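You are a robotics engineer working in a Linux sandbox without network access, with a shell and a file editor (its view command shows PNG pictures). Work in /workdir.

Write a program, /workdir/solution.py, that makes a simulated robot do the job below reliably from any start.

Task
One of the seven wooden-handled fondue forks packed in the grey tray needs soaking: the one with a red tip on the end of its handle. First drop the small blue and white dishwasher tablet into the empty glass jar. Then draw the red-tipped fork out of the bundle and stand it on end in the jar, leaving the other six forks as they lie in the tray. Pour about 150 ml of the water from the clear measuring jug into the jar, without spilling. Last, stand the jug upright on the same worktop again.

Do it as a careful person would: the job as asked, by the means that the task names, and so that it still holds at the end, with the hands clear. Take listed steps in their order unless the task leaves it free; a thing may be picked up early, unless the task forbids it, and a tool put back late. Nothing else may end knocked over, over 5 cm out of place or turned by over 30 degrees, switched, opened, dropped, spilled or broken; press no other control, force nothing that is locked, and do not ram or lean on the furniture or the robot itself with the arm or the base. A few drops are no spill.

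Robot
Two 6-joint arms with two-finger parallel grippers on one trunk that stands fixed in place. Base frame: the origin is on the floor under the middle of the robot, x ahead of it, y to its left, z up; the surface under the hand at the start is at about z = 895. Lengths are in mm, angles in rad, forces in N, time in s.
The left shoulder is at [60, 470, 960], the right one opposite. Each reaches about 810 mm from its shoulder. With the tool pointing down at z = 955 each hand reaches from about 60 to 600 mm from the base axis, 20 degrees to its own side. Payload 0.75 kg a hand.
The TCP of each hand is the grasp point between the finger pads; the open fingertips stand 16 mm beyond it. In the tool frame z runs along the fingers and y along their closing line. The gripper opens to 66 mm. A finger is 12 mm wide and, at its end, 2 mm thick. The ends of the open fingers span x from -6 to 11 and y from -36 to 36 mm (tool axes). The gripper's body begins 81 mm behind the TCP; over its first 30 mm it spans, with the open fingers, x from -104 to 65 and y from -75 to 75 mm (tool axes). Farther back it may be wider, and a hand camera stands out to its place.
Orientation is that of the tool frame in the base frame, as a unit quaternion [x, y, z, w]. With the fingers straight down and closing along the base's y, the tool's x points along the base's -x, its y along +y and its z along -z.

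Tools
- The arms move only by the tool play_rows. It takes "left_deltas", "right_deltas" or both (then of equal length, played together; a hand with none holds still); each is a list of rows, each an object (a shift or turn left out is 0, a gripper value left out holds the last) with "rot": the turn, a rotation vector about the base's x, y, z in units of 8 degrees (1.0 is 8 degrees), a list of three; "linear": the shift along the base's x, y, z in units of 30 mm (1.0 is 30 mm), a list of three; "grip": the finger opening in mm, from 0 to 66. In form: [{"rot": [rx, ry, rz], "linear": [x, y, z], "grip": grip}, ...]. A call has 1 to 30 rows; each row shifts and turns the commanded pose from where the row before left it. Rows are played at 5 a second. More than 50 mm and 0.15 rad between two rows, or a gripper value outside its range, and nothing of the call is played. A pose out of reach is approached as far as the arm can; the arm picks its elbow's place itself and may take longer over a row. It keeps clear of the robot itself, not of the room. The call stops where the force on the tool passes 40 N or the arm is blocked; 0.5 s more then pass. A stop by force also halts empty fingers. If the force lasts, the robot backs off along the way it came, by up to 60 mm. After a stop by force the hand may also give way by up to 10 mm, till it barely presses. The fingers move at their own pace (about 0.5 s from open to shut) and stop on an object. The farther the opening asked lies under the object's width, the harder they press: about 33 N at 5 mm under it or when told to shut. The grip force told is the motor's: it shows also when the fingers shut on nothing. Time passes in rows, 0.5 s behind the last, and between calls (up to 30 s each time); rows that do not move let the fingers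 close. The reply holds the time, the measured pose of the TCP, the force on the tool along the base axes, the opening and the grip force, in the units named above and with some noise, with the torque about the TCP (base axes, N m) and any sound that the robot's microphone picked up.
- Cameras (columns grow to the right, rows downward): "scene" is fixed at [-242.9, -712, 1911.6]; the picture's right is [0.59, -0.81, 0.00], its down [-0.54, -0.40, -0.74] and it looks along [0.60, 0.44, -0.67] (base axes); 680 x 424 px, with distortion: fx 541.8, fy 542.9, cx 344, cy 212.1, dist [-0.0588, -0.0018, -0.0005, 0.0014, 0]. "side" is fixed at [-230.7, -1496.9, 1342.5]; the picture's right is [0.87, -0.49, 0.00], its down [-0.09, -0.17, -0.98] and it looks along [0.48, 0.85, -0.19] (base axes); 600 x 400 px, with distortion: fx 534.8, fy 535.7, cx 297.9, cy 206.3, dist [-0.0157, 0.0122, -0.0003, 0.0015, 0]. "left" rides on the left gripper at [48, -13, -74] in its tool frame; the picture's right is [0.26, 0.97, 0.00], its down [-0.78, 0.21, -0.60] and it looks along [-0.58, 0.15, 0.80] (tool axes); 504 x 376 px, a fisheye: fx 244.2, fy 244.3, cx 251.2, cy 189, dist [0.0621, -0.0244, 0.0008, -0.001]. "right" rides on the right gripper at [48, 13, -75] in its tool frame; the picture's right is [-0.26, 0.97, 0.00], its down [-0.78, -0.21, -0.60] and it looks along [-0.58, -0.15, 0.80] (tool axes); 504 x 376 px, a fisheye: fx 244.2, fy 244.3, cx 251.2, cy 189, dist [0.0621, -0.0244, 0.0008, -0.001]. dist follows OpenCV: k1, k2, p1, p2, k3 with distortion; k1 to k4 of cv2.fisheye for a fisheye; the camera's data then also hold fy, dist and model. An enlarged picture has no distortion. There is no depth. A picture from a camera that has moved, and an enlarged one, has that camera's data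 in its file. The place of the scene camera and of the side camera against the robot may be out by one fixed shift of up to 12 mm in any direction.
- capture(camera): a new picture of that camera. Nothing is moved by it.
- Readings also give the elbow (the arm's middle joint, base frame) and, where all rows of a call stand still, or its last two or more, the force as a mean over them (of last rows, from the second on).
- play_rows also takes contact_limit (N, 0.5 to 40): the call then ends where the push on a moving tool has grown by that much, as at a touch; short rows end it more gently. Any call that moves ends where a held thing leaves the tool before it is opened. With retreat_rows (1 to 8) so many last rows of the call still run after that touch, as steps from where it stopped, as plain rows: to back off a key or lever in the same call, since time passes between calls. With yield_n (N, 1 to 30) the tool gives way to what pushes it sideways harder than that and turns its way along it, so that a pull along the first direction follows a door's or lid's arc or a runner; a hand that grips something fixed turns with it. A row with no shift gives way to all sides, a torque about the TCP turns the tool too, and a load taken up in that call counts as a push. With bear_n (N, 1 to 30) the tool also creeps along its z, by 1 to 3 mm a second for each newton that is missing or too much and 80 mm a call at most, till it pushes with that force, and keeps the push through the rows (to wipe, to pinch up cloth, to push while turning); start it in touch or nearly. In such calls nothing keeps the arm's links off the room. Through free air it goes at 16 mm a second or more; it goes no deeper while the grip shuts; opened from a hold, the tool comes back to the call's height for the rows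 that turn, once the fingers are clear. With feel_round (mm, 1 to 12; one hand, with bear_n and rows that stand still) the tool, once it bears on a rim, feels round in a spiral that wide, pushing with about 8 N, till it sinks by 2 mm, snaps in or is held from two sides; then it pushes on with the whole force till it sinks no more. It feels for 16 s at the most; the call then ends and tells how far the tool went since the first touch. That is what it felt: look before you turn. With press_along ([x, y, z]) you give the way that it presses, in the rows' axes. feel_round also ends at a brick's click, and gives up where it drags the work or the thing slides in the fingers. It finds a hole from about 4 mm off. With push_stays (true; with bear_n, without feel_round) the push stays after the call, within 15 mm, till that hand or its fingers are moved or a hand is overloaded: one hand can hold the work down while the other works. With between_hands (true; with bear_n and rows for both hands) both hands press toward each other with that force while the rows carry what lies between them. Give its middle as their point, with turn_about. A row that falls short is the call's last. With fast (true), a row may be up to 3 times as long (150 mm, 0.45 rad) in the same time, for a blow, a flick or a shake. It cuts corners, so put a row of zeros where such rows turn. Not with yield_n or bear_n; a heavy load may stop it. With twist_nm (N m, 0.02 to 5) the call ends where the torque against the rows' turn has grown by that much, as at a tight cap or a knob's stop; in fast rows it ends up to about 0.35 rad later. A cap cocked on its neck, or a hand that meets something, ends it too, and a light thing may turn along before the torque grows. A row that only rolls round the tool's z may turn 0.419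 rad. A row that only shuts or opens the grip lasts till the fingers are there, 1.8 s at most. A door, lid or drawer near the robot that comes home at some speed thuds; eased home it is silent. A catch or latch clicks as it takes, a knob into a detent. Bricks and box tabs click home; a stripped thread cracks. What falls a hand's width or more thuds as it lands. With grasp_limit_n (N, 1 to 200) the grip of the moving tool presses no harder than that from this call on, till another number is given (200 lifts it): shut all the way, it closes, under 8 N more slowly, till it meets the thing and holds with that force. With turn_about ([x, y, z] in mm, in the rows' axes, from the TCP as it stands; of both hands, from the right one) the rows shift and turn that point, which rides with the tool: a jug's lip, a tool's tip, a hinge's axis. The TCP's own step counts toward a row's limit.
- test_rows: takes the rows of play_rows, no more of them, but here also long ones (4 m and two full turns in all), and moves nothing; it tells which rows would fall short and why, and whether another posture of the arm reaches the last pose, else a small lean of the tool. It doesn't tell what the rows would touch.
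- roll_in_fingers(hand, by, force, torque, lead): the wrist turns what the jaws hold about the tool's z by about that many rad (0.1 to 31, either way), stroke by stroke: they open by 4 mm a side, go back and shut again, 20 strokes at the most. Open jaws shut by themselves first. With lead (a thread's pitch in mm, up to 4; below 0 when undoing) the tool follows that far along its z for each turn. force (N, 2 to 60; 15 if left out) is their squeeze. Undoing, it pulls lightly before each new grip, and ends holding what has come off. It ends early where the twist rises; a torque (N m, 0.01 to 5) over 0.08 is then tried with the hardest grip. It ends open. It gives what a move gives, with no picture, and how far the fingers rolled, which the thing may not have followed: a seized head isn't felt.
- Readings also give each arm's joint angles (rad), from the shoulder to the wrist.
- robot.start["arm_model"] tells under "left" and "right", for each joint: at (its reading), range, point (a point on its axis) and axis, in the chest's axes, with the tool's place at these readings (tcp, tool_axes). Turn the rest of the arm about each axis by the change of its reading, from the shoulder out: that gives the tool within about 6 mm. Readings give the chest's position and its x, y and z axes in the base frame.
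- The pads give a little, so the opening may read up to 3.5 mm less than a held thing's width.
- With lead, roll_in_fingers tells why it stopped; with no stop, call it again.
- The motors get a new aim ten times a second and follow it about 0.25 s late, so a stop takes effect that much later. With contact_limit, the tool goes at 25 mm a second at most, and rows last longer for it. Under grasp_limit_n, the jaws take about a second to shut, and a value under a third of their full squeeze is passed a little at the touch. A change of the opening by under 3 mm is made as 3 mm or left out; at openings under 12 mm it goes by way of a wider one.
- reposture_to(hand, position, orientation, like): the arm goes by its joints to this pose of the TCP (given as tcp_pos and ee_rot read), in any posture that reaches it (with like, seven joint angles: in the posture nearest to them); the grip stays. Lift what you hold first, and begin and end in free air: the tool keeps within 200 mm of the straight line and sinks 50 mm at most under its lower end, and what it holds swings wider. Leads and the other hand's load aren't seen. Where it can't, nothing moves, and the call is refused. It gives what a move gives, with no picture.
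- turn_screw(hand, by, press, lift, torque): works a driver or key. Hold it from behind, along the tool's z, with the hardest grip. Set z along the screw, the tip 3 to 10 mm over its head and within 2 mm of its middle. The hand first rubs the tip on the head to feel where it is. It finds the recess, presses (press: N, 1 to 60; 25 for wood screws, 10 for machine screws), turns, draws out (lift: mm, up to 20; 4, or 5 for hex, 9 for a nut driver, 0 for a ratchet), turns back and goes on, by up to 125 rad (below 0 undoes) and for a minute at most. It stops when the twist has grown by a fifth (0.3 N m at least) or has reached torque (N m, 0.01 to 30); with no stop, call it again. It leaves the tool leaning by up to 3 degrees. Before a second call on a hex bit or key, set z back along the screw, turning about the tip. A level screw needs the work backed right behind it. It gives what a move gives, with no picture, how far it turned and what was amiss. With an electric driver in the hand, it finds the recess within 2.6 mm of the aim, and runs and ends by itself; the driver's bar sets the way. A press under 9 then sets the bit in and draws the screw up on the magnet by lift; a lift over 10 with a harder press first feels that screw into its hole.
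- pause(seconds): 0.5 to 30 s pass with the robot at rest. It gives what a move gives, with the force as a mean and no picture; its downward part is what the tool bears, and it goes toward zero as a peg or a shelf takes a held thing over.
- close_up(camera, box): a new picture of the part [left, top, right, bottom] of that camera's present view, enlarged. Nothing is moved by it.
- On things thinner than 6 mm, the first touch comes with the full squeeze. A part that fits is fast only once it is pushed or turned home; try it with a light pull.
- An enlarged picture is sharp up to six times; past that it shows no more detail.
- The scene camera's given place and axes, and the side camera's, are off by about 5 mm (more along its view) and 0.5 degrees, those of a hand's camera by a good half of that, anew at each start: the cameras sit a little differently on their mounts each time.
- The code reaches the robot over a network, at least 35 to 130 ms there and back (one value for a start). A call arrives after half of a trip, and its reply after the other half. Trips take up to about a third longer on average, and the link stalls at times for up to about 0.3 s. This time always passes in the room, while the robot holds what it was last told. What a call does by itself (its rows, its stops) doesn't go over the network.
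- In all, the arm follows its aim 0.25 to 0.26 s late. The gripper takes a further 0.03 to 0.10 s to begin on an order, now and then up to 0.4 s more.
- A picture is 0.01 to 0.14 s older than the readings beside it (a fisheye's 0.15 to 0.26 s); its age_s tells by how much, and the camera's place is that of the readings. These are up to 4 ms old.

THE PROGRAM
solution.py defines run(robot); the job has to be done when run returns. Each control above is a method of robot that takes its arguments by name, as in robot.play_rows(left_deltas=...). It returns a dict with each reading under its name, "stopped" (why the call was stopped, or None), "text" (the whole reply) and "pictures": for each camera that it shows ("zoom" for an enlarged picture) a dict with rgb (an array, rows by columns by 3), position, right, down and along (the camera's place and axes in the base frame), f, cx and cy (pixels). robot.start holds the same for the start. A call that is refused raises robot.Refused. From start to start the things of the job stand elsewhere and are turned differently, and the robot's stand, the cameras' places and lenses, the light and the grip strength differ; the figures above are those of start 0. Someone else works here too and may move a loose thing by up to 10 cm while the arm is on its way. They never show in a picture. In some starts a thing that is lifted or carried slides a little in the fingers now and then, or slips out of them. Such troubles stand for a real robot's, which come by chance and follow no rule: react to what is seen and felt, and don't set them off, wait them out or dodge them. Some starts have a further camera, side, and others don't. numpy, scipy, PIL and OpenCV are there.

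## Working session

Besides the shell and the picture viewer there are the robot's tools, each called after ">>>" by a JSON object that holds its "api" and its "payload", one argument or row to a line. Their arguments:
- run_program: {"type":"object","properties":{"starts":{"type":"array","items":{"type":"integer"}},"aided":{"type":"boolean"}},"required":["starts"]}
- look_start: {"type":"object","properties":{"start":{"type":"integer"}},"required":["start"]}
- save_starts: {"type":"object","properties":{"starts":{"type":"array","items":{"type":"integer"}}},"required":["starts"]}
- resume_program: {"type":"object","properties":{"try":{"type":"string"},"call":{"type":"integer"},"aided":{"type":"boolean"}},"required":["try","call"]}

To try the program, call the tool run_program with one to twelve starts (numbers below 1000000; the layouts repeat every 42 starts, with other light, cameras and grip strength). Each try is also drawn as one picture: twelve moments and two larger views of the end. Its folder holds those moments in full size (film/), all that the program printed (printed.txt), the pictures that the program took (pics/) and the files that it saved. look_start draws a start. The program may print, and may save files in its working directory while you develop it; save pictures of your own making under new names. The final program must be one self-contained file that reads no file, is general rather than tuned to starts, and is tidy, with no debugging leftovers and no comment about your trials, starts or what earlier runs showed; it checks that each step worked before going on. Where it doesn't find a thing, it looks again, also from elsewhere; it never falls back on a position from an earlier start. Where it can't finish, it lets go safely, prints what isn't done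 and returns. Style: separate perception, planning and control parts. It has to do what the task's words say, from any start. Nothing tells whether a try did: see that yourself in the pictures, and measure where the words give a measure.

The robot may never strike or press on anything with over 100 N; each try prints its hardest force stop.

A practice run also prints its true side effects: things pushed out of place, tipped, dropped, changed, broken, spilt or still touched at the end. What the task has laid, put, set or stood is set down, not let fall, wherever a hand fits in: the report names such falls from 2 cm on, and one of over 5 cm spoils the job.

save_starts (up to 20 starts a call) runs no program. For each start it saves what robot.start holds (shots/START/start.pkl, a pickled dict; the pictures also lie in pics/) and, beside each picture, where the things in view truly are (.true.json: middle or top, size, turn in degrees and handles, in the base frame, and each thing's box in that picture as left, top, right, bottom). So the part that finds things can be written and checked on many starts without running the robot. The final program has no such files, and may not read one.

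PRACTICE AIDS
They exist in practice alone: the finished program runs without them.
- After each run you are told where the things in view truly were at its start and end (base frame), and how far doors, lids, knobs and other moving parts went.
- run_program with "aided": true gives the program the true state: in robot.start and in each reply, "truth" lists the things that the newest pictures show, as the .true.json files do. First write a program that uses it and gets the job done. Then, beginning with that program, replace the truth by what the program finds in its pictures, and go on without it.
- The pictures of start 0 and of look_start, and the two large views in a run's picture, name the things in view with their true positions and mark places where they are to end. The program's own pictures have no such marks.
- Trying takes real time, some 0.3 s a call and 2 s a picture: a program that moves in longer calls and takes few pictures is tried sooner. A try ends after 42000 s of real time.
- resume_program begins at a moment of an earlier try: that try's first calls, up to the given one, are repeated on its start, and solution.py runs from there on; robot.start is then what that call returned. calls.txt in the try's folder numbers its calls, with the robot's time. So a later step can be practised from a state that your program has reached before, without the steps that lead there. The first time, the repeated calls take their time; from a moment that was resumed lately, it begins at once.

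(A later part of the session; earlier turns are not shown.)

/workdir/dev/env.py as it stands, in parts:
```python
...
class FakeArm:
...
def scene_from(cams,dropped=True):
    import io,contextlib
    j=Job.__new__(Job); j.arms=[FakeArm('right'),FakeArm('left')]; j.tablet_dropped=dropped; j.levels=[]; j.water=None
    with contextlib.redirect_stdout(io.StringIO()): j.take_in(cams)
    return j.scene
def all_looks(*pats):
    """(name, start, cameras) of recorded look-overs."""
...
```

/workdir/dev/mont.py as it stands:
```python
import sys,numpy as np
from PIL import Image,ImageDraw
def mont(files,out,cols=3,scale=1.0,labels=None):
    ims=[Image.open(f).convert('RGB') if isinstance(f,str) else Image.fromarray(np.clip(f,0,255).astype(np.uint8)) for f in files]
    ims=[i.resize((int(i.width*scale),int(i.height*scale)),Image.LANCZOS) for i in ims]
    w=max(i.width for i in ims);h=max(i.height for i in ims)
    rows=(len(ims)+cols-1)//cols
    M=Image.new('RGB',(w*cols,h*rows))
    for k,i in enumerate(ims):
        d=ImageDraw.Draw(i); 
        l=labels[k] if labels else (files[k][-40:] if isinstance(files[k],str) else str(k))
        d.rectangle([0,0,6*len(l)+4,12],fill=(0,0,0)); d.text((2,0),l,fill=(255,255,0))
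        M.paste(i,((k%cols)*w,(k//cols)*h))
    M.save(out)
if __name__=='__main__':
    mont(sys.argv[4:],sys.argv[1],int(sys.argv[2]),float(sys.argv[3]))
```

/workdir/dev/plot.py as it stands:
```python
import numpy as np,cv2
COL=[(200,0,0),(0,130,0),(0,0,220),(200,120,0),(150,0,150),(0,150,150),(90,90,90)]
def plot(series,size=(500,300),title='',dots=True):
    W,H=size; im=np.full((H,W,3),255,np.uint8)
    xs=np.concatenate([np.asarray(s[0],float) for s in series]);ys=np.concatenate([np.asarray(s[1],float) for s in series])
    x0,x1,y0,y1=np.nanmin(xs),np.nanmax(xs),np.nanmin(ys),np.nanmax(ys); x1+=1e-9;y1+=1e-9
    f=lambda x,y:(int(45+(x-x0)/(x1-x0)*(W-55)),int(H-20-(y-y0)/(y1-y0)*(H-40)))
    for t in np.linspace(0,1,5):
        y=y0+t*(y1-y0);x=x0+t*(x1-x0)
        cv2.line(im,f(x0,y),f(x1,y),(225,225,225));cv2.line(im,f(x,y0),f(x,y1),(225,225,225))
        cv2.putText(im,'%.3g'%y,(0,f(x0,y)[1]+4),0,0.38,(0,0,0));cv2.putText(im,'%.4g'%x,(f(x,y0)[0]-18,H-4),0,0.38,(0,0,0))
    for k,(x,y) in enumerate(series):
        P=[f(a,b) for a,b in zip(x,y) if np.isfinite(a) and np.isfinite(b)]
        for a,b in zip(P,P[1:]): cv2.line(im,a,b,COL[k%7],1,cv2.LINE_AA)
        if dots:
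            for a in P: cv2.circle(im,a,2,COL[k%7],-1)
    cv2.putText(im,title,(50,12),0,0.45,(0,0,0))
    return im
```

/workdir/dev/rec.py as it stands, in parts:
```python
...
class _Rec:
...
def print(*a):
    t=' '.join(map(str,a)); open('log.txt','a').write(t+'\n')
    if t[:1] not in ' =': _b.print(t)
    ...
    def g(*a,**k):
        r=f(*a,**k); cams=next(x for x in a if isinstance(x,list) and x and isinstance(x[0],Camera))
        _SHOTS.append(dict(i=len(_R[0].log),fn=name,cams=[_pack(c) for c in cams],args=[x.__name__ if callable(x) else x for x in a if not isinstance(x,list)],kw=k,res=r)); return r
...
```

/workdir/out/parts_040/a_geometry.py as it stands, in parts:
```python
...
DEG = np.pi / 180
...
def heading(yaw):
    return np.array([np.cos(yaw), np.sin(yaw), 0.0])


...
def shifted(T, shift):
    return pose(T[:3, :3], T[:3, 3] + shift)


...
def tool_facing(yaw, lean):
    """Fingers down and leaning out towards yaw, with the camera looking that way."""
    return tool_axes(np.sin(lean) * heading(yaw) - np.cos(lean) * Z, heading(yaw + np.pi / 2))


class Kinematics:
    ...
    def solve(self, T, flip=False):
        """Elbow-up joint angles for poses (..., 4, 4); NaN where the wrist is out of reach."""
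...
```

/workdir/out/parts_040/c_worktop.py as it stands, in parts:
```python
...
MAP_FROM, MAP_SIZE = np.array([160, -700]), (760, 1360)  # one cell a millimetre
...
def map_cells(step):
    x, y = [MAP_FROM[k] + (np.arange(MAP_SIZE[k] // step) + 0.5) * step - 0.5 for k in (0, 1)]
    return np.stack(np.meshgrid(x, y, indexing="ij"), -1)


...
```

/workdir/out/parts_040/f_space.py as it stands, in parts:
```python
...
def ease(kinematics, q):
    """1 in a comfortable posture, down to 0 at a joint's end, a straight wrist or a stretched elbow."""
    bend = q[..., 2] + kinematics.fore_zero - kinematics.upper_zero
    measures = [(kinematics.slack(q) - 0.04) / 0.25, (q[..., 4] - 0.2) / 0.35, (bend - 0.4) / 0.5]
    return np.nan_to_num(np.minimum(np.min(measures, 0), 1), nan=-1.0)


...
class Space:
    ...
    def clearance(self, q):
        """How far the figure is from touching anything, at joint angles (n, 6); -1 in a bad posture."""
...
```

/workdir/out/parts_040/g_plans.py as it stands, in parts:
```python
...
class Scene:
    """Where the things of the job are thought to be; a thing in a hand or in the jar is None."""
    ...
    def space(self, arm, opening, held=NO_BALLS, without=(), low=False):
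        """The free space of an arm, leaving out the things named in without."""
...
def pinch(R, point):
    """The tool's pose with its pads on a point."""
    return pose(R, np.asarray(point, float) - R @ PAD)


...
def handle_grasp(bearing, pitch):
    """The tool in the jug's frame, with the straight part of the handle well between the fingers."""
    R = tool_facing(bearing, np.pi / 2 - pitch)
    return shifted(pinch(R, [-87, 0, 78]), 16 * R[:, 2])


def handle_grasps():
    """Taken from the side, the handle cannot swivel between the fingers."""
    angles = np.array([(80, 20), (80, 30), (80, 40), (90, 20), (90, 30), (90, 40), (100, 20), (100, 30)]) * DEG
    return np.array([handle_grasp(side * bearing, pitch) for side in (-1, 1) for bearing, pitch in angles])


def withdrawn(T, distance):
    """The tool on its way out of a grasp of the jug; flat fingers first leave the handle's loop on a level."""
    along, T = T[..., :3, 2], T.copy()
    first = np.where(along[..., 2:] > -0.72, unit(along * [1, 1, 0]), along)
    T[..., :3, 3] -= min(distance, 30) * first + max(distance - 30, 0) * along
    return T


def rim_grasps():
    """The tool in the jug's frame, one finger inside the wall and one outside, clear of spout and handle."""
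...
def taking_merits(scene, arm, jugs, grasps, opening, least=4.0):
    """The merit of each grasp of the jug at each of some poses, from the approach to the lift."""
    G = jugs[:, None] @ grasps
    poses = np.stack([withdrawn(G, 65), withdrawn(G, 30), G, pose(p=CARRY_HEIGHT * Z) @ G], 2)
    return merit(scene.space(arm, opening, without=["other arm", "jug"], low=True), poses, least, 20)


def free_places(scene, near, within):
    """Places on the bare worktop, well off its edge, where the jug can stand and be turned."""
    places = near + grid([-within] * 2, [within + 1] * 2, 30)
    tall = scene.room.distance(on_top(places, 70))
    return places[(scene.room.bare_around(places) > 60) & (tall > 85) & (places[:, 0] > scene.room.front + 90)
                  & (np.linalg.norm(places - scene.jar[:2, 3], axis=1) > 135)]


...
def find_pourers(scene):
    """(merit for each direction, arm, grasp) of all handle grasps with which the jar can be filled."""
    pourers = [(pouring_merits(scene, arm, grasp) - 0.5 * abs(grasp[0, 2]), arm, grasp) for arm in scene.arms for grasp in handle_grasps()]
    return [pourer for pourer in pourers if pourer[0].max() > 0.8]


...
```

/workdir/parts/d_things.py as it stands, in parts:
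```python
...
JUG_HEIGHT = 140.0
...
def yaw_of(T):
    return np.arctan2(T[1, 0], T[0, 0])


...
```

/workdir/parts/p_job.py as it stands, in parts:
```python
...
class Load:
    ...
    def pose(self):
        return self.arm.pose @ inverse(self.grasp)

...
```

View /workdir/runs/041_start1079/film.png

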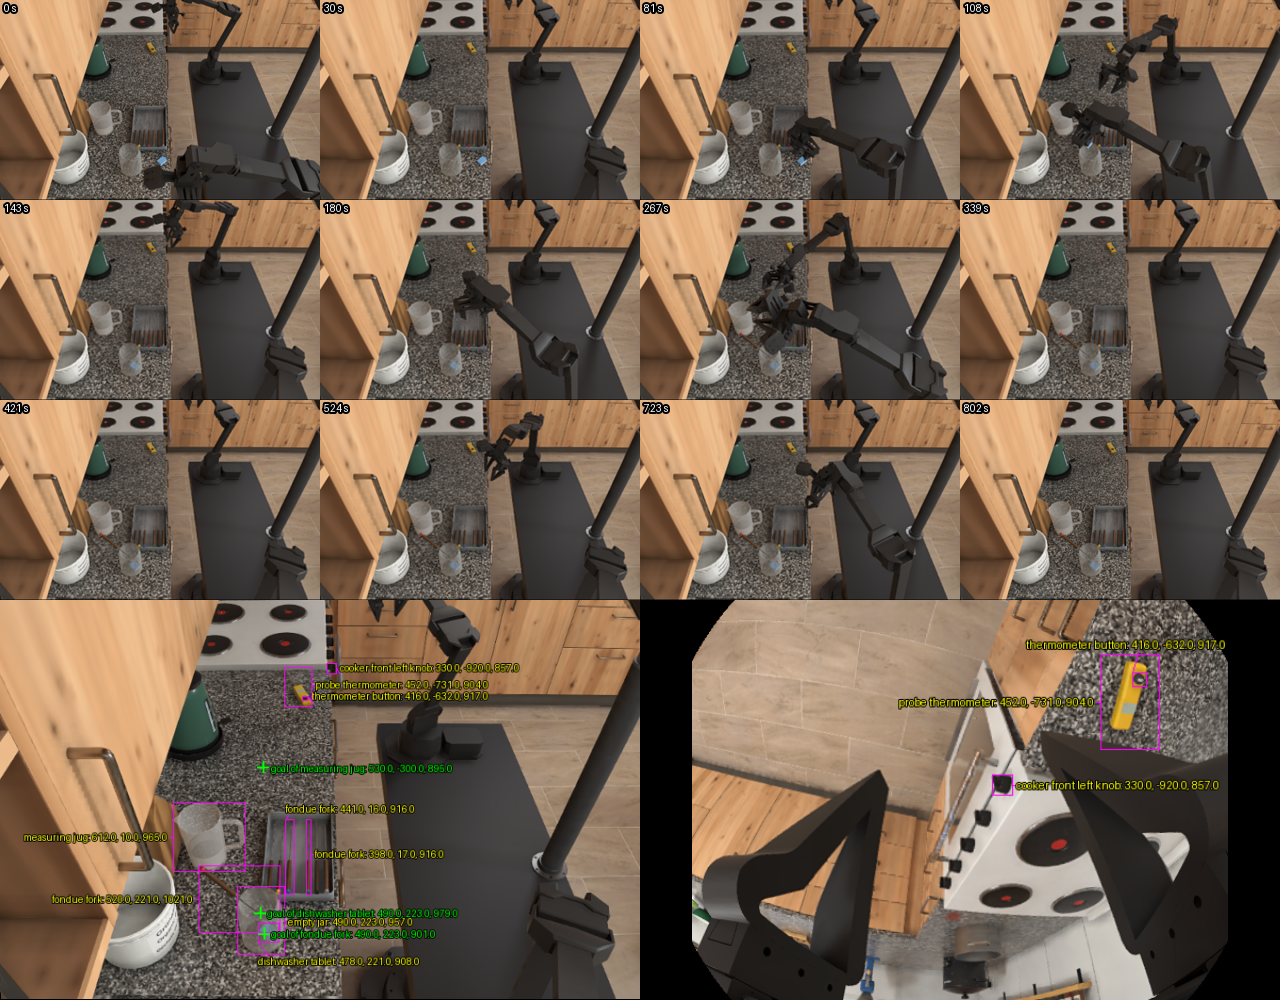

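```bash
cd /workdir && cat parts/f_space.py; cat dev/t_plan.py
```

```text
# ======================================================================================
# Planning: the free space, and ways through it
# ======================================================================================

LOW = 45.0  # nothing that lies on the front of the worktop stands higher
FINGER_BALLS = np.array([(3.5, 1, 11, 5.5), (4.5, 2.5, 1, 7.5), (5, 4, -11, 10), (6, 5.5, -26, 14), (8, 7, -44, 19)])
HAND_BALLS = np.array([(0, -58, -84, 23), (0, -20, -84, 26), (0, 20, -84, 26), (0, 58, -84, 23),
                       (-84, 0, -114, 30), (-45, 0, -125, 18), (0, 0, -118, 32), (0, 0, -162, 38)], float)


def balls(points, radius):
    points = np.asarray(points, float)
    return np.concatenate([points, np.broadcast_to(radius, points.shape[:-1])[..., None]], -1)


def placed(T, body):
    """A body at a pose, or at each of many poses."""
    return balls(np.einsum("...ij,nj->...ni", T[..., :3, :3], body[:, :3]) + T[..., None, :3, 3], body[:, 3])


def gaps(body, other):
    """The least distance between two bodies."""
    a, b = body[..., :3], other[..., :3]
    squares = (a * a).sum(-1)[..., :, None] + (b * b).sum(-1)[..., None, :] - 2 * a @ np.swapaxes(b, -1, -2)
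    return (np.sqrt(np.maximum(squares, 0)) - body[..., :, None, 3] - other[..., None, :, 3]).min((-1, -2), initial=np.inf)


TABLET_BALLS = balls([(-7, 0, 0), (7, 0, 0)], 16)
FORK_BALLS = balls(np.outer(np.linspace(4, FORK_LENGTH - 4, 18), Z), 7)
HANDLE_BALLS = balls(JUG_HANDLE, 9)
JUG_BALLS = np.concatenate([balls(ring(r, z, np.arange(8) * np.pi / 4), 16) for r, z in
                            ((30, 14), (32, 52), (33, 90), (35, 127))] + [HANDLE_BALLS, balls([(51, 0, 135)], 8)])


class Figure:
    """An arm as balls, with its fingers at some opening (None leaves them out) and with what it holds."""

    def __init__(self, arm, opening, held=NO_BALLS):
        self.kinematics = arm.kinematics
        camera = balls([apply(arm.mount, [0, 0, -8])], 17)
        fingers = [] if opening is None else [(FINGER_BALLS + [0, opening / 2, 0, 0]) * [1, side, 1, 1] for side in (-1, 1)]
        self.hand = np.concatenate([HAND_BALLS, camera, *fingers, held])

    def at(self, q):
        """The links and the hand at joint angles (n, 6)."""
        elbow, wrist, T, _ = self.kinematics.chain(q)
        joints = np.stack([np.broadcast_to(self.kinematics.shoulder, elbow.shape), elbow, wrist], -2)
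        shares = np.array([(1, 0, 0), (0.7, 0.3, 0), (0.35, 0.65, 0), (0, 1, 0), (0, 0.8, 0.2), (0, 0.6, 0.4),
                           (0, 0.4, 0.6), (0, 0.2, 0.8), (0, 0, 1)])
        return balls(shares @ joints, np.array([75, 50, 50, 50, 38, 36, 40, 36, 38])), placed(T, self.hand)

    def whole(self, q):
        return np.concatenate(self.at(np.atleast_2d(q)), 1).reshape(-1, 4)


def ease(kinematics, q):
    """1 in a comfortable posture, down to 0 at a joint's end, a straight wrist or a stretched elbow."""
    bend = q[..., 2] + kinematics.fore_zero - kinematics.upper_zero
    measures = [(kinematics.slack(q) - 0.04) / 0.25, (q[..., 4] - 0.2) / 0.35, (bend - 0.4) / 0.5]
    return np.nan_to_num(np.minimum(np.min(measures, 0), 1), nan=-1.0)


class Room:
    """What stands still: the wall, the cupboards over the worktop, and whatever hides the worktop's back half."""

    CELL, TALL = 10, 260.0
    BACK_HALF, CUPBOARDS, WALL = 310, 230, 600  # from the worktop's front edge
    CUPBOARD_FOOT = 1375.0

    def __init__(self, front, covered):
        self.front, self.covered = front, covered
        back = map_cells(self.CELL)[..., 0] > front + self.BACK_HALF
        self.to_tall = ndimage.distance_transform_edt(~(covered & back)) * self.CELL - self.CELL
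        self.to_covered = ndimage.distance_transform_edt(~covered) * self.CELL - self.CELL

    def _lookup(self, layer, points):
        cells = (points[..., :2] - MAP_FROM + 0.5) / self.CELL - 0.5
        return ndimage.map_coordinates(layer, np.moveaxis(cells, -1, 0), order=1, mode="nearest")

    def bare_around(self, points):
        return self._lookup(self.to_covered, np.asarray(points, float))

    def covered_near(self, centre, radius):
        """What lies on the worktop round a place, as balls."""
        cells = map_cells(self.CELL)[::2, ::2][self.covered[::2, ::2]]
        return balls(on_top(cells[np.linalg.norm(cells - centre[:2], axis=1) < radius], 15), 17)

    def distance(self, points):
        x, z = points[..., 0] - self.front, points[..., 2]
        return np.min([beside_or_over(self._lookup(self.to_tall, points), z - TOP - self.TALL),
                       beside_or_over(self.CUPBOARDS - x, self.CUPBOARD_FOOT - z), self.WALL - x], 0)


def beside_or_over(beside, over):
    """The distance from a block, given how far a point lies beside it and over it."""
    return np.hypot(np.maximum(beside, 0), np.maximum(over, 0)) + np.minimum(np.maximum(beside, over), 0)


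def shortest_way(points, passable):
    """The indices of points on the way from the first to the second, trying legs only as they are needed; or None."""
    lengths, passed = np.linalg.norm(points[:, None] - points, axis=-1) + 60, set()
    for _ in range(250):
        before = csgraph.dijkstra(lengths, indices=0, return_predecessors=True)[1]
        if before[1] < 0:
            break
        way = [1]
        while way[0]:
            way.insert(0, before[way[0]])
        for a, b in zip(way, way[1:]):
            if (a, b) not in passed and not passable(a, b):
                lengths[a, b] = lengths[b, a] = np.inf
                break
            passed.add((a, b))
        else:
            return way
    return None


class Space:
    """Where a figure may go among the room, upright vessels (pose, radius, height) and other bodies."""

    def __init__(self, figure, room, vessels=(), bodies=(), low=False):
        self.figure, self.room, self.vessels, self.low = figure, room, vessels, low
        self.bodies = np.concatenate([NO_BALLS, *bodies])

    def clearance(self, q):
        """How far the figure is from touching anything, at joint angles (n, 6); -1 in a bad posture."""
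        if len(q) > 200:
            return np.concatenate([self.clearance(part) for part in np.array_split(q, len(q) // 100)])
        result = np.full(len(q), -1.0)
        good = ease(self.figure.kinematics, q) > 0
        links, hand = self.figure.at(q[good])
        body = np.concatenate([links[:, 2:], hand], 1)
        points, height = body[..., :3], body[..., 2] - TOP
        distances = [self.room.distance(points)]
        if self.low:
            distances.append(beside_or_over(self.room.bare_around(points), height - LOW))
            distances.append(height + 20)
        else:
            distances.append(height - LOW)
        for T, radius, top in self.vessels:
            distances.append(beside_or_over(np.linalg.norm(points[..., :2] - T[:2, 3], axis=-1) - radius, height - top))
        result[good] = np.min([(np.min(distances, 0) - body[..., 3]).min(1), gaps(body, self.bodies),
                               gaps(hand, links[:, :7]) + 20], 0)
        return result

    def route(self, start, goal, low, high, scale, joints=lambda states: states):
        """A short way between two states by way of others between low and high, as joint angles; or None.

        scale turns a state's numbers into something like mm; joints gives the joint angles of states.
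        """
        def leg(a, b):
            return joints(np.linspace(a, b, int(np.abs((b - a) * scale).max() / 12) + 2))

        def passable(a, b, margin):
            """Whether a leg keeps the margin, or draws away from things where it has an end nearer to them."""
            q = leg(a, b)
            room, ahead = self.clearance(q), np.linspace(0, 0.1 * np.linalg.norm((b - a) * scale), len(q))
            least = np.minimum(np.minimum(room[0] + ahead, room[-1] + ahead[::-1]) - 2, margin)
            return np.all(room >= least) and np.abs(np.diff(q, axis=0)).max() < 0.25

        chance = np.random.default_rng(0)
        nearby = np.linspace(start, goal, 200) + chance.normal(size=(200, len(start))) * 110 / scale
        others = np.vstack([np.clip(nearby, low, high), chance.uniform(low, high, (500, len(start)))])
        room = self.clearance(joints(others))
        for margin in (35, 22, 12):
            states = np.vstack([start, goal, others[room > margin + 5][:160]])
            way = shortest_way(states * scale, lambda a, b: passable(states[a], states[b], margin))
            if way is None:
                continue
            way = states[way]
            for share in (0.6, 0.4, 0.4, 0.2, 0.2, 0.1):  # pull the way tight
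                for k in range(1, len(way) - 1):
                    state = way[k] + share * ((way[k - 1] + way[k + 1]) / 2 - way[k])
                    if self.clearance(joints(state[None]))[0] > margin and all(passable(state, way[j], margin) for j in (k - 1, k + 1)):
                        way[k] = state
            return np.concatenate([leg(a, b) for a, b in zip(way, way[1:])])
        return None

    def joint_route(self, start, goal):
        kinematics = self.figure.kinematics
        low, high = np.minimum(start, goal) - 0.6, np.maximum(start, goal) + 0.6
        low, high = np.maximum(low, kinematics.low), np.minimum(high, kinematics.high)
        return self.route(start, goal, low, high, np.array([450, 450, 350, 170, 200, 110]))
exec(open('/workdir/dev/env.py').read())
import time
def gn(g): return ('H' if g[2,3]<110 else 'R%d/'%round(np.arctan2(g[1,3],g[0,3])/DEG))+'az%d p%d'%(round(np.arctan2(g[1,2],g[0,2])/DEG),round(np.arcsin(-g[2,2])/DEG))
for s in (map(int,sys.argv[1:]) if sys.argv[1:] else range(42)):
    sc=fake_scene(s); t=time.time(); out='%2d jar %s jug %s %4.0f|'%(s,sc.jar[:2,3],sc.jug[:2,3].round(),yaw_of(sc.jug)/DEG)
    pourers=find_pourers(sc)
    for k in range(3):
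        p=plan_pour(sc,pourers,1.0)
        if p: break
        r=plan_restaging(sc,pourers)
        if r is None: out+=' NORESTAGE'; break
        out+=' %s %s %.1f-> %s %d |'%(r[0].side[0],gn(r[1]),taking_merits(sc,r[0],np.array([sc.jug,r[3]]),r[1][None],30).min(),r[3][:2,3].round(),round(yaw_of(r[3])/DEG)); sc.jug=r[3]
    d=0 if p is None else p[2]
    out+=' pour '+('NONE' if p is None else '%s %s dir%d %.1f %.1f'%(p[0].side[0],gn(p[1]),round(d/DEG),taking_merits(sc,p[0],sc.jug[None],p[1][None],30)[0,0],pouring_merits(sc,*p[:2]).max()))
    holds=footholds(d); sc=fake_scene(s)
    p=plan_fork(sc,holds); out+=' | fork '+('NONE' if p is None else '%s b%d %.1f'%(p[0].side[0],round(np.arccos(p[1][2,2])/DEG),plan_standing(sc,*p,holds)[0]))
    print(out,'%.0fs'%(time.time()-t))
```

```bash
cd /workdir && export OMP_NUM_THREADS=1 && python3 dev/t_plan.py 29 && cat > dev/t_29.py <<'EOF'
exec(open('/workdir/dev/env.py').read())
def gn(g): return ('H' if g[2,3]<110 else 'R%d/'%round(np.arctan2(g[1,3],g[0,3])/DEG))+'az%d p%d'%(round(np.arctan2(g[1,2],g[0,2])/DEG),round(np.arcsin(-g[2,2])/DEG))
looks=[x for x in all_looks('041_start1079')]
for name,s,cams in looks[:3:2]:
    sc=scene_from(cams); print(name,'front',sc.room.front,sc.jug[:2,3],yaw_of(sc.jug)/DEG, sc.fork_in_jar is not None)
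    pourers=find_pourers(sc); print('pourers',[(a.side[0],gn(g),round(m.max(),1)) for m,a,g in pourers])
    for arm in sc.arms:
        for grasps in (handle_grasps(),rim_grasps()):
            t=taking_merits(sc,arm,sc.jug[None],grasps,30)[0]
            print(arm.side,[(gn(g),round(v,2)) for g,v in zip(grasps,t) if np.isfinite(v)])
    print('free places',len(free_places(sc,sc.jug[:2,3],210)), free_places(sc,sc.jug[:2,3],210).round().tolist())
    im=(sc.room.covered*120).astype(np.uint8); cv2.imwrite('out/m.png',cv2.resize(im[::-1,::-1],None,fx=6,fy=6,interpolation=0))
pickle.dump((sc.room.front,sc.room.covered,sc.jar,sc.jug,sc.fork_in_jar),open('out/sc29.pkl','wb'))
print(MAP_FROM, sc.room.covered.shape)
EOF
python3 dev/t_29.py
```

```text
29 jar [490. 223.] jug [635.  12.]    6| r Haz80 p20 0.7-> [575. -18.] 20 | pour l Haz-90 p30 dir15 1.3 2.0 | fork l b85 1.6 0s
041_start1079:25 front 330 [636.98  10.63] 6.682128678975191 False
pourers [('l', 'Haz-80 p20', np.float64(1.9)), ('l', 'Haz-80 p30', np.float64(1.9)), ('l', 'Haz-80 p40', np.float64(1.9)), ('l', 'Haz-90 p20', np.float64(2.0)), ('l', 'Haz-90 p30', np.float64(2.0)), ('l', 'Haz-90 p40', np.float64(2.0)), ('l', 'Haz-100 p20', np.float64(1.9)), ('l', 'Haz-100 p30', np.float64(1.9)), ('l', 'Haz80 p20', np.float64(1.9)), ('l', 'Haz80 p30', np.float64(1.9)), ('l', 'Haz80 p40', np.float64(1.9)), ('l', 'Haz90 p20', np.float64(2.0)), ('l', 'Haz90 p30', np.float64(2.0)), ('l', 'Haz90 p40', np.float64(2.0)), ('l', 'Haz100 p20', np.float64(1.9)), ('l', 'Haz100 p30', np.float64(1.9))]
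right []
right []
left []
left []
free places 33 [[427.0, -199.0], [457.0, -199.0], [487.0, -199.0], [517.0, -199.0], [547.0, -199.0], [577.0, -199.0], [607.0, -199.0], [637.0, -199.0], [667.0, -199.0], [697.0, -199.0], [727.0, -199.0], [547.0, -169.0], [577.0, -169.0], [607.0, -169.0], [637.0, -169.0], [667.0, -169.0], [697.0, -169.0], [577.0, -139.0], [607.0, -139.0], [637.0, -139.0], [577.0, -109.0], [607.0, -109.0], [607.0, -79.0], [607.0, -49.0], [607.0, -19.0], [577.0, 11.0], [607.0, 11.0], [577.0, 41.0], [607.0, 41.0], [577.0, 71.0], [607.0, 71.0], [577.0, 101.0], [607.0, 101.0]]
041_start1079:181 front 331 [636.99  10.61] 6.179361504275574 True
pourers [('l', 'Haz-80 p20', np.float64(1.9)), ('l', 'Haz-80 p30', np.float64(1.9)), ('l', 'Haz-80 p40', np.float64(1.9)), ('l', 'Haz-90 p20', np.float64(2.0)), ('l', 'Haz-90 p30', np.float64(2.0)), ('l', 'Haz-90 p40', np.float64(2.0)), ('l', 'Haz-100 p20', np.float64(1.9)), ('l', 'Haz-100 p30', np.float64(1.9)), ('l', 'Haz80 p20', np.float64(1.9)), ('l', 'Haz80 p30', np.float64(1.9)), ('l', 'Haz80 p40', np.float64(1.5)), ('l', 'Haz90 p20', np.float64(2.0)), ('l', 'Haz90 p30', np.float64(1.9)), ('l', 'Haz90 p40', np.float64(1.7)), ('l', 'Haz100 p20', np.float64(1.9)), ('l', 'Haz100 p30', np.float64(1.8))]
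right []
right []
left []
left []
free places 32 [[427.0, -199.0], [457.0, -199.0], [487.0, -199.0], [517.0, -199.0], [547.0, -199.0], [577.0, -199.0], [607.0, -199.0], [637.0, -199.0], [667.0, -199.0], [697.0, -199.0], [727.0, -199.0], [547.0, -169.0], [577.0, -169.0], [607.0, -169.0], [637.0, -169.0], [667.0, -169.0], [577.0, -139.0], [607.0, -139.0], [637.0, -139.0], [577.0, -109.0], [607.0, -109.0], [607.0, -79.0], [607.0, -49.0], [607.0, -19.0], [577.0, 11.0], [607.0, 11.0], [577.0, 41.0], [607.0, 41.0], [577.0, 71.0], [607.0, 71.0], [577.0, 101.0], [607.0, 101.0]]
[ 160 -700] (76, 136)
```

```bash
cd /workdir && export OMP_NUM_THREADS=1 && cat > dev/t_29b.py <<'EOF'
exec(open('/workdir/dev/env.py').read())
front,cov,jar,jug,fij=pickle.load(open('out/sc29.pkl','rb'))
sc=Scene([FakeArm('right'),FakeArm('left')],front,cov,None,None,jar,jug); sc.fork_in_jar=fij
def det(arm,g):
    G=jug@g; poses=np.array([withdrawn(G,65),withdrawn(G,30),G,pose(p=85*Z)@G]); q=arm.kinematics.solve(poses)
    sp=sc.space(arm,30,without=['other arm','jug'],low=True)
    e=ease(arm.kinematics,q)
    return e.round(2).tolist(), (sp.clearance(np.nan_to_num(q)).round().tolist())
for arm in sc.arms:
  print(arm.side, np.linalg.norm(arm.kinematics.shoulder[:2]-jug[:2,3]))
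  for b in (-90,-80,-70,-60,60,70,80,90):
    for p in (0,10,20,30):
        e,c=det(arm,handle_grasp(b*DEG,p*DEG))
        if min(e)>0: print('  H',b,p,e,c)
  for place in (40,65,90,115,140,-40,-65,-90,-115,-140):
    for side in (-1,1):
        for lean in (40,50,60):
            R = tool_facing(place*DEG + side * np.pi / 2, lean*DEG)
            g=shifted(pinch(R, 46 * heading(place*DEG) + (JUG_HEIGHT - 10) * Z), 14 * R[:, 2])
            e,c=det(arm,g)
            if min(e)>0: print('  R',place,side,lean,e,c)
c=map_cells(10); sel=cov&(c[...,0]>560)&(abs(c[...,1])<200)&(c[...,0]<760)
for i in range(cov.shape[0]):
    if 560<c[i,0,0]<780: print(int(c[i,0,0]),''.join('#' if v else '.' for v in sc.room.covered[i][(abs(c[i,:,1])<300)][::-1]))
EOF
python3 dev/t_29b.py; cat parts/c_worktop.py | sed -n 1,110p
```

```text
right 751.1536069135825
  H 60 0 [1.0, 1.0, 1.0, 1.0] [-13.0, -19.0, -26.0, 51.0]
  H 60 10 [1.0, 1.0, 1.0, 0.93] [-6.0, -20.0, -20.0, 65.0]
  H 60 20 [1.0, 0.91, 0.82, 0.98] [10.0, -5.0, -5.0, 80.0]
  H 60 30 [0.98, 0.92, 0.97, 0.64] [30.0, 10.0, 10.0, 93.0]
  H 70 0 [1.0, 1.0, 1.0, 1.0] [-2.0, -20.0, -15.0, 51.0]
  H 70 10 [1.0, 1.0, 1.0, 0.97] [5.0, -20.0, -15.0, 65.0]
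  H 70 20 [1.0, 1.0, 1.0, 0.72] [17.0, -5.0, -5.0, 80.0]
  H 70 30 [1.0, 1.0, 0.77, 0.31] [34.0, 10.0, 10.0, 88.0]
  H 80 0 [1.0, 1.0, 0.87, 0.72] [10.0, -2.0, -4.0, 53.0]
  H 80 10 [1.0, 1.0, 0.81, 0.55] [17.0, -2.0, -1.0, 66.0]
  H 80 20 [1.0, 0.93, 0.65, 0.25] [27.0, 2.0, 4.0, 79.0]
  H 90 0 [0.74, 0.53, 0.3, 0.06] [19.0, 13.0, 8.0, 56.0]
left 737.6310261145464
  H -90 0 [1.0, 1.0, 1.0, 0.85] [-46.0, -51.0, -55.0, -16.0]
  H -90 10 [1.0, 1.0, 0.93, 0.69] [-45.0, -46.0, -31.0, -6.0]
  H -90 20 [1.0, 1.0, 0.78, 0.42] [-32.0, -34.0, -12.0, 10.0]
  H -80 0 [1.0, 1.0, 1.0, 1.0] [-73.0, -76.0, -47.0, 4.0]
  H -80 10 [1.0, 1.0, 1.0, 1.0] [-49.0, -48.0, -43.0, 21.0]
  H -80 20 [1.0, 1.0, 1.0, 0.83] [-17.0, -25.0, -15.0, 36.0]
  H -80 30 [1.0, 1.0, 0.87, 0.44] [9.0, 2.0, 10.0, 51.0]
  H -70 0 [1.0, 1.0, 1.0, 1.0] [-39.0, -39.0, -29.0, 5.0]
  H -70 10 [1.0, 1.0, 1.0, 0.8] [-38.0, -39.0, -27.0, 38.0]
  H -70 20 [0.88, 0.78, 0.69, 0.84] [-17.0, -16.0, -10.0, 64.0]
  H -70 30 [0.83, 0.78, 0.83, 0.72] [14.0, 8.0, 10.0, 77.0]
  H -60 0 [0.64, 0.74, 0.86, 0.76] [-27.0, -27.0, -27.0, 20.0]
  H -60 10 [0.97, 0.8, 0.61, 0.2] [-14.0, -20.0, -20.0, 47.0]
  H -60 20 [0.3, 0.21, 0.09, 0.23] [5.0, -5.0, -5.0, 75.0]
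  H -60 30 [0.19, 0.19, 0.31, 0.88] [25.0, 10.0, 10.0, 95.0]
564 ............................................................
574 ............................................................
584 ............................................................
594 ............................................................
604 ............................................................
614 ............................................................
624 ............................................................
634 ............................................................
644 ............................................................
654 ............................................................
664 ............................................................
674 .......##...................................................
684 .....#######................................................
694 ...###########..............................................
704 ..#############.............................................
714 ..##############.....###############........................
724 .################....################.......................
734 .################....################.......................
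744 .################....##################.....................
754 .#################...####################...................
764 .####################################.###...................
774 .###################################........................


# ======================================================================================
# Perception: the worktop's speckle as a ruler for every camera
# ======================================================================================

TOP = 895.0  # height of the worktop
MAP_FROM, MAP_SIZE = np.array([160, -700]), (760, 1360)  # one cell a millimetre


def on_top(xy, height=0.0):
    xy = np.asarray(xy, float)[..., :2]
    return np.concatenate([xy, np.full(xy.shape[:-1] + (1,), TOP + height)], -1)


def map_cells(step):
    x, y = [MAP_FROM[k] + (np.arange(MAP_SIZE[k] // step) + 0.5) * step - 0.5 for k in (0, 1)]
    return np.stack(np.meshgrid(x, y, indexing="ij"), -1)


def blur(image, sigma):
    return cv2.GaussianBlur(np.asarray(image, np.float32), (0, 0), sigma)


class TopView:
    """A picture laid out on the plane of the worktop."""

    def __init__(self, camera):
        cells = on_top(map_cells(4))
        pixels = camera.project(cells).astype(np.float32)
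        seen = camera.sees(pixels) & ((cells - camera.position) @ camera.T[:3, 2] > 0)
        J = np.stack([np.gradient(pixels, axis=0), np.gradient(pixels, axis=1)], -1).astype(float) / 4
        total, area = (J ** 2).sum((-1, -2)), np.abs(np.linalg.det(J))
        detail = np.sqrt(np.maximum(total - np.sqrt(np.maximum(total ** 2 - 4 * area ** 2, 0)), 0) / 2) * seen
        size = MAP_SIZE[::-1]
        self.detail = cv2.resize(detail.astype(np.float32), size, interpolation=cv2.INTER_NEAREST)  # pixels per mm
        self.rgb = cv2.remap(camera.rgb, cv2.resize(pixels, size), None, cv2.INTER_LINEAR)
        grey = np.log(self.rgb.mean(-1, dtype=np.float32) + 12)
        self.speckle = np.clip(blur(grey, 1.0) - blur(grey, 5.0), -0.6, 0.6)
        slope = np.array(np.gradient(self.speckle))
        gx, gy = slope / np.maximum(np.hypot(*slope) / 0.12, 1)
        xx, xy, yy = blur(gx * gx, 4), blur(gx * gy, 4), blur(gy * gy, 4)
        grain = np.sqrt(np.maximum((xx + yy) / 2 - np.hypot((xx - yy) / 2, xy), 0))  # blind to straight edges
        self.grainy = (grain > 0.02) & (self.detail > 0.25)
        self.bare = (grain > 0.03) & (self.detail > 0.25)  # no glass in between


class Cover:
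    """Where a picture shows the worktop's speckle, where that is surely the open worktop, and where something pale dims it."""

    def __init__(self, camera):
        view = TopView(camera)
        colour = blur(view.rgb, 3.5)
        tint, light = np.ptp(colour, axis=-1) / (colour.max(-1) + 1e-3), colour.max(-1)
        self.eye, self.bare = camera.position, view.bare
        self.open = cv2.morphologyEx((view.bare & (tint < 0.2) & (light < 160)).astype(np.uint8), cv2.MORPH_OPEN, np.ones((11, 11))) > 0
        self.veiled = (tint < 0.25) & (light > 60) & (view.detail > 0.25) & ~view.bare


def white_balance(cameras):
    """The gains that make the worktop a middle grey in these pictures."""
    colours = [blur(view.rgb, 4)[view.bare][::20].copy() for view in map(TopView, cameras)]
    return (100 / np.median(np.concatenate(colours + [np.full((1, 3), 100)]), 0)).astype(np.float32)


def covered_cells(covers, step):
    """The worktop's front edge, and the cells of the map in which no picture shows the open worktop."""
    bare = np.any([cover.open for cover in covers], 0)
    share = bare.mean(1)
    front = MAP_FROM[0] + 3 + np.argmax(share > 0.4 * share.max())
    covered = cv2.resize(bare.astype(np.float32), None, fx=1 / step, fy=1 / step, interpolation=cv2.INTER_AREA) < 0.5
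    return front, ndimage.binary_opening(covered, np.ones((2, 2)))


class Worktop:
    """A map of the speckle, against which a camera's true pose is found."""

    PATCH = 15

    def __init__(self, cameras):
        self.sum, self.weight = np.zeros(MAP_SIZE, np.float32), np.zeros(MAP_SIZE, np.float32)
        for camera in cameras:
            self.add(camera)

    def add(self, camera, weight=1.0):
        view = TopView(camera)
        inner = cv2.distanceTransform(view.grainy.astype(np.uint8), cv2.DIST_L2, 3)
        weight = weight * np.clip(inner / 6 - 0.5, 0, 1) * np.minimum(view.detail, 1) ** 2
        self.sum += weight * view.speckle
        self.weight += weight
        self.speckle = self.sum / (self.weight + 1e-3)

    def _matches(self, view, reach, most):
        """Pairs of places, in the view and on the map, with the same speckle."""
        h = self.PATCH
        usable = cv2.blur(view.grainy.astype(np.float32), (2 * h, 2 * h)) > 0.93
        stride = int(np.clip(np.sqrt(usable.sum() / most), 8, 40))
        padded = np.pad(self.speckle, reach + h)
        pairs = []
        for i, j in np.argwhere(usable[h:-h:stride, h:-h:stride]) * stride + h:
            patch = view.speckle[i - h:i + h + 1, j - h:j + h + 1]
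            around = padded[i:i + 2 * (reach + h) + 1, j:j + 2 * (reach + h) + 1]
            if around.std() < 0.02:
                continue
            r = cv2.matchTemplate(around + self._dither(around.shape), patch, cv2.TM_CCOEFF_NORMED)
            _, best, _, (b, a) = cv2.minMaxLoc(r)
            if best > 0.5 and 0 < a < 2 * reach and 0 < b < 2 * reach:
                da = (r[a - 1, b] - r[a + 1, b]) / (2 * (r[a - 1, b] + r[a + 1, b]) - 4 * best - 1e-9)
                db = (r[a, b - 1] - r[a, b + 1]) / (2 * (r[a, b - 1] + r[a, b + 1]) - 4 * best - 1e-9)
                pairs.append((i, j, i + a + da - reach, j + b + db - reach))
```

```bash
cd /workdir && cat parts/m_arm.py parts/n_eyes.py; grep -n "holding\|burdened" parts/*.py dev/*.py exp/e1[4-8].py | grep -v "^parts/m_arm\|^parts/p_job"
```

```text
# ======================================================================================
# Control: one arm
# ======================================================================================


class Trouble(Exception):
    """A step that did not work."""


class Stopped(Trouble):
    """A move that the robot broke off for the force that it reckoned."""


class Moved(Trouble):
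    """A thing that is no longer where it was seen."""

    def __init__(self, thing):
        super().__init__(f"the {thing} has been moved")


class Arm:
    """Moves one arm along true joint angles, making up for its offsets and its joints' friction."""

    TURN_AS_MM = 150.0
    EMPTY = 1.3  # fingers that have shut farther than this hold nothing

    def __init__(self, robot, side):
        self.robot, self.side = robot, side
        start = robot.start
        self.nominal = Kinematics(start["arm_model"][side], np.array(start["chest position"], float))
        self.kinematics = copy.copy(self.nominal)
        self.holding = self.burdened = False  # whether the hand holds a thing, and a heavy one
        self.note(start)
        self.command = self.read.copy()
        self.mount = inverse(self.read) @ Camera(start["pictures"][side]).T
        self.offsets = np.zeros(6)  # true joint angles less their readings
        self.way = np.zeros(6)  # the direction in which each joint last moved

    def note(self, reply):
        side = self.side
        self.read = pose(Rotation.from_quat(reply[side + "_ee_rot"]).as_matrix(), reply[side + "_tcp_pos"])
        q = self.kinematics.from_reading(reply[side + "_joint angles"])
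        self.q_read = q + self.joint_step(q, difference(self.read, self.nominal.forward(q)))
        self.opening = reply[side + "_grip_width"]
        self.force = np.array(reply.get(side + "_mean force", reply[side + "_force"]), float)  #DBG
        if reply.get("stopped"):
            self.command, self.way = self.read.copy(), np.zeros(6)
            raise (Stopped if "force" in reply["stopped"] else Trouble)(f"the {side} arm was {reply['stopped']}")
        if self.holding and self.opening < self.EMPTY:
            raise Trouble(f"the {side} hand has lost what it held")

    def adopt(self, calibration):
        self.offsets, shift, self.mount = calibration.parts()
        self.kinematics.shoulder = self.nominal.shoulder + shift

    @property
    def q(self):
        return self.q_read + self.offsets

    @property
    def pose(self):
        return self.kinematics.forward(self.q)

    def joint_step(self, q, six):
        elbow, wrist, T, axes = self.kinematics.chain(q)
        pivots = np.array([self.kinematics.shoulder] * 2 + [elbow] + [wrist] * 3)
        J = np.r_[np.cross(axes, T[:3, 3] - pivots).T, self.TURN_AS_MM * axes.T]
        return np.linalg.solve(J.T @ J + 15.0 ** 2 * np.eye(6), J.T @ np.r_[six[:3], self.TURN_AS_MM * six[3:]])

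    def slop(self, q):
        """How far each joint's command turns back before the joint follows; that grows with what the joint bears."""
        reach = np.linalg.norm((self.kinematics.chain(q)[1] - self.kinematics.shoulder)[:2])
        bare = np.array([0.25, np.clip(reach / 200, 1.1, 2.3), 0.8, 0.2, 0.4, 0.25])
        return (bare + self.burdened * np.array([0.05, 0.5, 0.15, 0.15, 0.05, 0.1])) * DEG

    @property
    def lead(self):
        """How far each joint's command is ahead of its reading."""
        return self.joint_step(self.q_read, difference(self.command, self.read))

    def _row(self, q_command):
        step = difference(self.nominal.forward(q_command), self.command)
        step /= max(np.linalg.norm(step[:3]) / 49, np.linalg.norm(step[3:]) / 0.148, 1)
        self.command = nudged(self.command, step)
        return {"linear": (step[:3] / 30).tolist(), "rot": (step[3:] / (8 * DEG)).tolist()}

    def _play(self, rows, **options):
        self.note(self.robot.play_rows(**{self.side + "_deltas": rows}, **options))

    def _timed(self, path, speed, turn_speed):
        """The path as runs of at most 28 rows, each of which starts and ends gently."""
        path = np.concatenate([np.linspace(a, b, int(np.abs(b - a).max() / 0.02) + 2)[:-1]
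                               for a, b in zip(path, path[1:])] + [path[-1:]])
        T = self.kinematics.forward(path)
        shift = np.linalg.norm(np.diff(T[:, :3, 3], axis=0), axis=1)
        turn = np.linalg.norm(np.diff(T[:, :3, :3], axis=0), axis=(1, 2)) / np.sqrt(2)
        turn = np.maximum(turn, 0.7 * np.abs(np.diff(path, axis=0)).max(1))
        clock = np.r_[0, np.cumsum(5 * np.maximum(shift / speed, turn / turn_speed) + 1e-9)]
        count = int(np.ceil(clock[-1] / 24))
        runs = []
        for begin, end in zip(np.linspace(0, clock[-1], count + 1), np.linspace(0, clock[-1], count + 1)[1:]):
            rows = int(np.ceil(end - begin)) + (3 if end - begin > 1 else 0)
            pace = np.minimum(np.minimum(np.arange(rows) + 1, rows - np.arange(rows)), 4)
            ticks = begin + (end - begin) * np.cumsum(pace) / pace.sum()
            runs.append(np.column_stack([np.interp(ticks, clock, joint) for joint in path.T]))
        return runs

    def follow(self, path, speed=180.0, turn_speed=0.55, grip=None, rest=1, play=1.0):
        """Go through true joint angles from where the arm stands; play is the share of the slop that is made up for."""
        for run in self._timed(np.vstack([self.q, path]), speed, turn_speed):
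            lead = needed = self.lead
            turning_point, rows = self.q, []
            for index, q in enumerate(run):
                change = q - turning_point
                moved = np.abs(change) > 0.06 * DEG
                way = np.where(moved, np.sign(change), self.way)
                needed = needed + (way - self.way) * self.slop(q) * play / 2
                gently = len(run) > 14 and index < len(run) - 1
                lead = lead + np.clip(needed - lead, -0.8 * DEG, 0.8 * DEG) if gently else needed
                self.way, turning_point = way, np.where(moved, q, turning_point)
                rows.append(self._row(q - self.offsets + lead))
            if grip is not None:
                rows[0]["grip"], grip = float(grip), None
            self._play(rows + [{}] * rest)

    def joints_along(self, poses):
        """Joint angles for poses that follow one another, in the posture that the arm has."""
        path = self.kinematics.track(np.array(poses), self.q)
        if self.kinematics.slack(path).min() < 0:
            raise Trouble(f"the {self.side} arm cannot reach that far")
        return path

    def straight(self, T, speed=60.0, play=1.0):
        step = difference(T, self.pose)
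        count = int(max(np.linalg.norm(step[:3]) / 10, np.linalg.norm(step[3:]) / 0.05)) + 1
        self.follow(self.joints_along([between(self.pose, T, t) for t in np.linspace(0, 1, count + 1)[1:]]), speed, 0.4, play=play)

    def settle(self, T, within=1.5, tries=6):
        """Creep up on a pose; within is in mm, for all directions or along each axis of the tool."""
        for _ in range(tries):
            error = difference(T, self.pose)
            if np.linalg.norm(error[:3] @ T[:3, :3] / within) < 1 and np.linalg.norm(error[3:]) < np.max(within) * 0.6 * DEG:
                return True
            self.straight(T, play=0.7)
        return False

    def creep(self, T, way, step=6.0, aside=1.5):
        """Go to a pose along a direction in short steps, keeping to the line; tells how far short it was held up."""
        lost = 0.0
        for _ in range(int(apart(T, self.pose) / step) + 10):
            error = T[:3, 3] - self.pose[:3, 3]
            left = error @ way
            off = np.linalg.norm(error - left * way)
            if lost == 0:
                idle = self.lead - self.way * self.slop(self.q) / 2
            if (left < 1 and off < aside) or lost > 11:
                break
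            advance = min(left, step if off < aside else step / 3)
            self.straight(shifted(T, (advance - left) * way), speed=40, play=0.8)
            gained = left - (T[:3, 3] - self.pose[:3, 3]) @ way
            lost = lost + advance - gained if gained < 0.5 * advance else 0.0
        if lost > 4:  # take the push back
            self.way = np.zeros(6)
            self._play([self._row(self.q_read + idle), {}])
        return (T[:3, 3] - self.pose[:3, 3]) @ way

    def grip(self, opening):
        self._play([{"grip": float(opening)}, {}])
        return self.opening

    def wait(self, seconds):
        self.note(self.robot.pause(seconds=seconds))


# ======================================================================================
# Control: taking pictures
# ======================================================================================


class Eyes:
    """Takes pictures and works out where each was truly taken from."""

    # x, y, z, yaw and lean of the left hand; the right hand mirrors them
    SURVEY = [(320, 330, 1160, -0.3, 0.25), (400, 330, 1170, -0.3, 0.6), (330, 80, 1160, -0.35, 0.45), (390, 140, 1140, -1.3, 0.25)]
    FURTHER = [(380, 430, 1150, -0.9, 0.6), (300, 220, 1170, 0.2, 0.1), (400, 220, 1150, -0.6, 0.7), (330, 60, 1140, -0.8, 0.25)]
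    PARK = (170, 700, 1170, 1.0, 0.1)

    def __init__(self, robot, arms):
        self.robot, self.arms = robot, arms
        self.scene = Camera(robot.start["pictures"]["scene"])
        self.worktop = None
        self.gains = {}

    @staticmethod
    def posture(arm, x, y, z, yaw, lean):
        side = 1 if arm.side == "left" else -1
        return arm.kinematics.solve(pose(tool_facing(side * yaw, lean), [x, side * y, z]))

    def _screens(self, name):
        """What may stand in a camera's way: the arms, but of its own only the fingers."""
        return np.concatenate([Figure(arm, arm.opening).whole(arm.q)[-2 * len(FINGER_BALLS) if arm.side == name else 0:]
                               for arm in self.arms])

    def _enlarged(self, name, camera, low, high):
        """An enlarged part of a camera's view, with that camera's true pose."""
        box = [int(v) for v in (*np.maximum(low, 0), *np.minimum(high, camera.size))]
        zoom = Camera(self.robot.close_up(camera=name, box=box)["pictures"]["zoom"], self._screens(name))
        zoom.T = camera.T @ inverse(camera.told) @ zoom.told
        zoom.rgb *= self.gains.get(name, 1)
        return zoom

    def _around(self, name, camera, centre, radius):
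        pixel = camera.project(centre)
        if not camera.sees(pixel):
            return []
        shape = np.ones(2) if camera.fisheye else camera.size / camera.size[1]
        half = np.minimum(shape * camera.focal * radius / np.linalg.norm(centre - camera.position), camera.size / 2)
        low = np.clip(pixel - half, 0, camera.size - 2 * half)
        return [self._enlarged(name, camera, low, low + 2 * half)]

    def from_above(self, centre, radius):
        """A list of the scene camera's enlarged picture of a place; empty if it is out of view."""
        return self._around("scene", self.scene, centre, radius)

    def whole_worktop(self):
        """Enlarged pictures of the scene camera that together cover the worktop within reach."""
        cells = np.stack(np.meshgrid(np.arange(240, 760, 20), np.arange(-500, 420, 20)), -1).reshape(-1, 2)
        pixels = self.scene.project(on_top(cells))
        pixels = pixels[self.scene.sees(pixels)]
        first, span, tile = pixels.min(0), np.ptp(pixels, axis=0), self.scene.size / 2.6
        count = np.ceil(span / (tile - 12)).astype(int)
        zooms = []
        for index in np.ndindex(*count):
            low = np.clip(first + span * (np.array(index) + 0.5) / count - tile / 2, 0, self.scene.size - tile)
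            if np.all((pixels > low + 8) & (pixels < low + tile - 8), 1).sum() > 12:
                zooms.append(self._enlarged("scene", self.scene, low, low + tile))
        return zooms

    def _shot(self, arm):
        shot = self.robot.capture(camera=arm.side)["pictures"][arm.side]
        camera = Camera(shot, self._screens(arm.side))
        camera.T = arm.pose @ arm.mount
        camera.rgb *= self.gains.get(arm.side, 1)
        return shot, camera

    def _balance(self, name, cameras):
        self.gains[name] = white_balance(cameras)
        for camera in cameras:
            camera.rgb *= self.gains[name]

    def from_hand(self, arm, centre=None, radius=None, trim=True):
        """A list of the hand's picture and, for a given place, an enlarged one; trims the arm's calibration."""
        arm.wait(0.5)
        camera = self._shot(arm)[1]
        if trim and camera.position[2] > TOP + 140 and self.worktop.locate(camera, (12, 3), 3):
            error = difference(camera.T @ inverse(arm.mount), arm.pose)
            arm.offsets = arm.offsets + arm.joint_step(arm.q, error)
        return [camera] + ([] if centre is None else self._around(arm.side, camera, centre, radius))

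    def survey(self):
        """Look over the worktop from above and with both hands, and calibrate on it; returns the pictures."""
        calibrations = [Calibration(arm.nominal, arm.q, arm.mount) for arm in self.arms]
        for arm in self.arms:
            arm.follow([self.posture(arm, *self.PARK)], grip=66)
        zooms = self.whole_worktop()
        self._balance("scene", zooms)
        self.worktop = Worktop(zooms)
        taken = []
        for arm, calibration in zip(self.arms, calibrations):
            shots = []
            for place, opening in zip(self.SURVEY, (66, 66, 66, 30)):
                arm.follow([self.posture(arm, *place)], grip=opening, rest=3)
                shot, camera = self._shot(arm)
                shots.append((shot, arm.opening))
                sighting = self.worktop.locate(camera, (70, 6, 3), 30)
                if sighting:
                    calibration.add(arm.q_read, *sighting, camera)
                taken.append((calibration, arm.q_read, camera))
            calibration.seat = fit_mount(arm.mount, shots)
            self._balance(arm.side, [camera for owner, _, camera in taken if owner is calibration])
            arm.follow([self.posture(arm, *place) for place in (self.SURVEY[0], self.PARK)], grip=66)
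            if len(calibration.sightings) < 2:
                raise Trouble(f"the {arm.side} hand's camera could not be calibrated on the worktop")
        self.scene.T = calibrate_together(self.scene.T, calibrations)
        for arm, calibration in zip(self.arms, calibrations):
            arm.adopt(calibration)
        for zoom in zooms:
            zoom.T = self.scene.T @ inverse(self.scene.told) @ zoom.told
        self.worktop = Worktop(zooms)
        for calibration, q, camera in taken:
            camera.T = calibration.camera_pose(q)
            self.worktop.locate(camera, (4,), 2)
        for _, _, camera in taken:
            self.worktop.add(camera, 0.3)
        return zooms + [camera for _, _, camera in taken]
exp/e14.py:11:    if kind and kind not in _dropped and len(path)>12 and arm.holding:
exp/e15.py:14:    if kind and kind not in _dropped and arm.holding and (len(path)>12 if old else len(path)>5):
```

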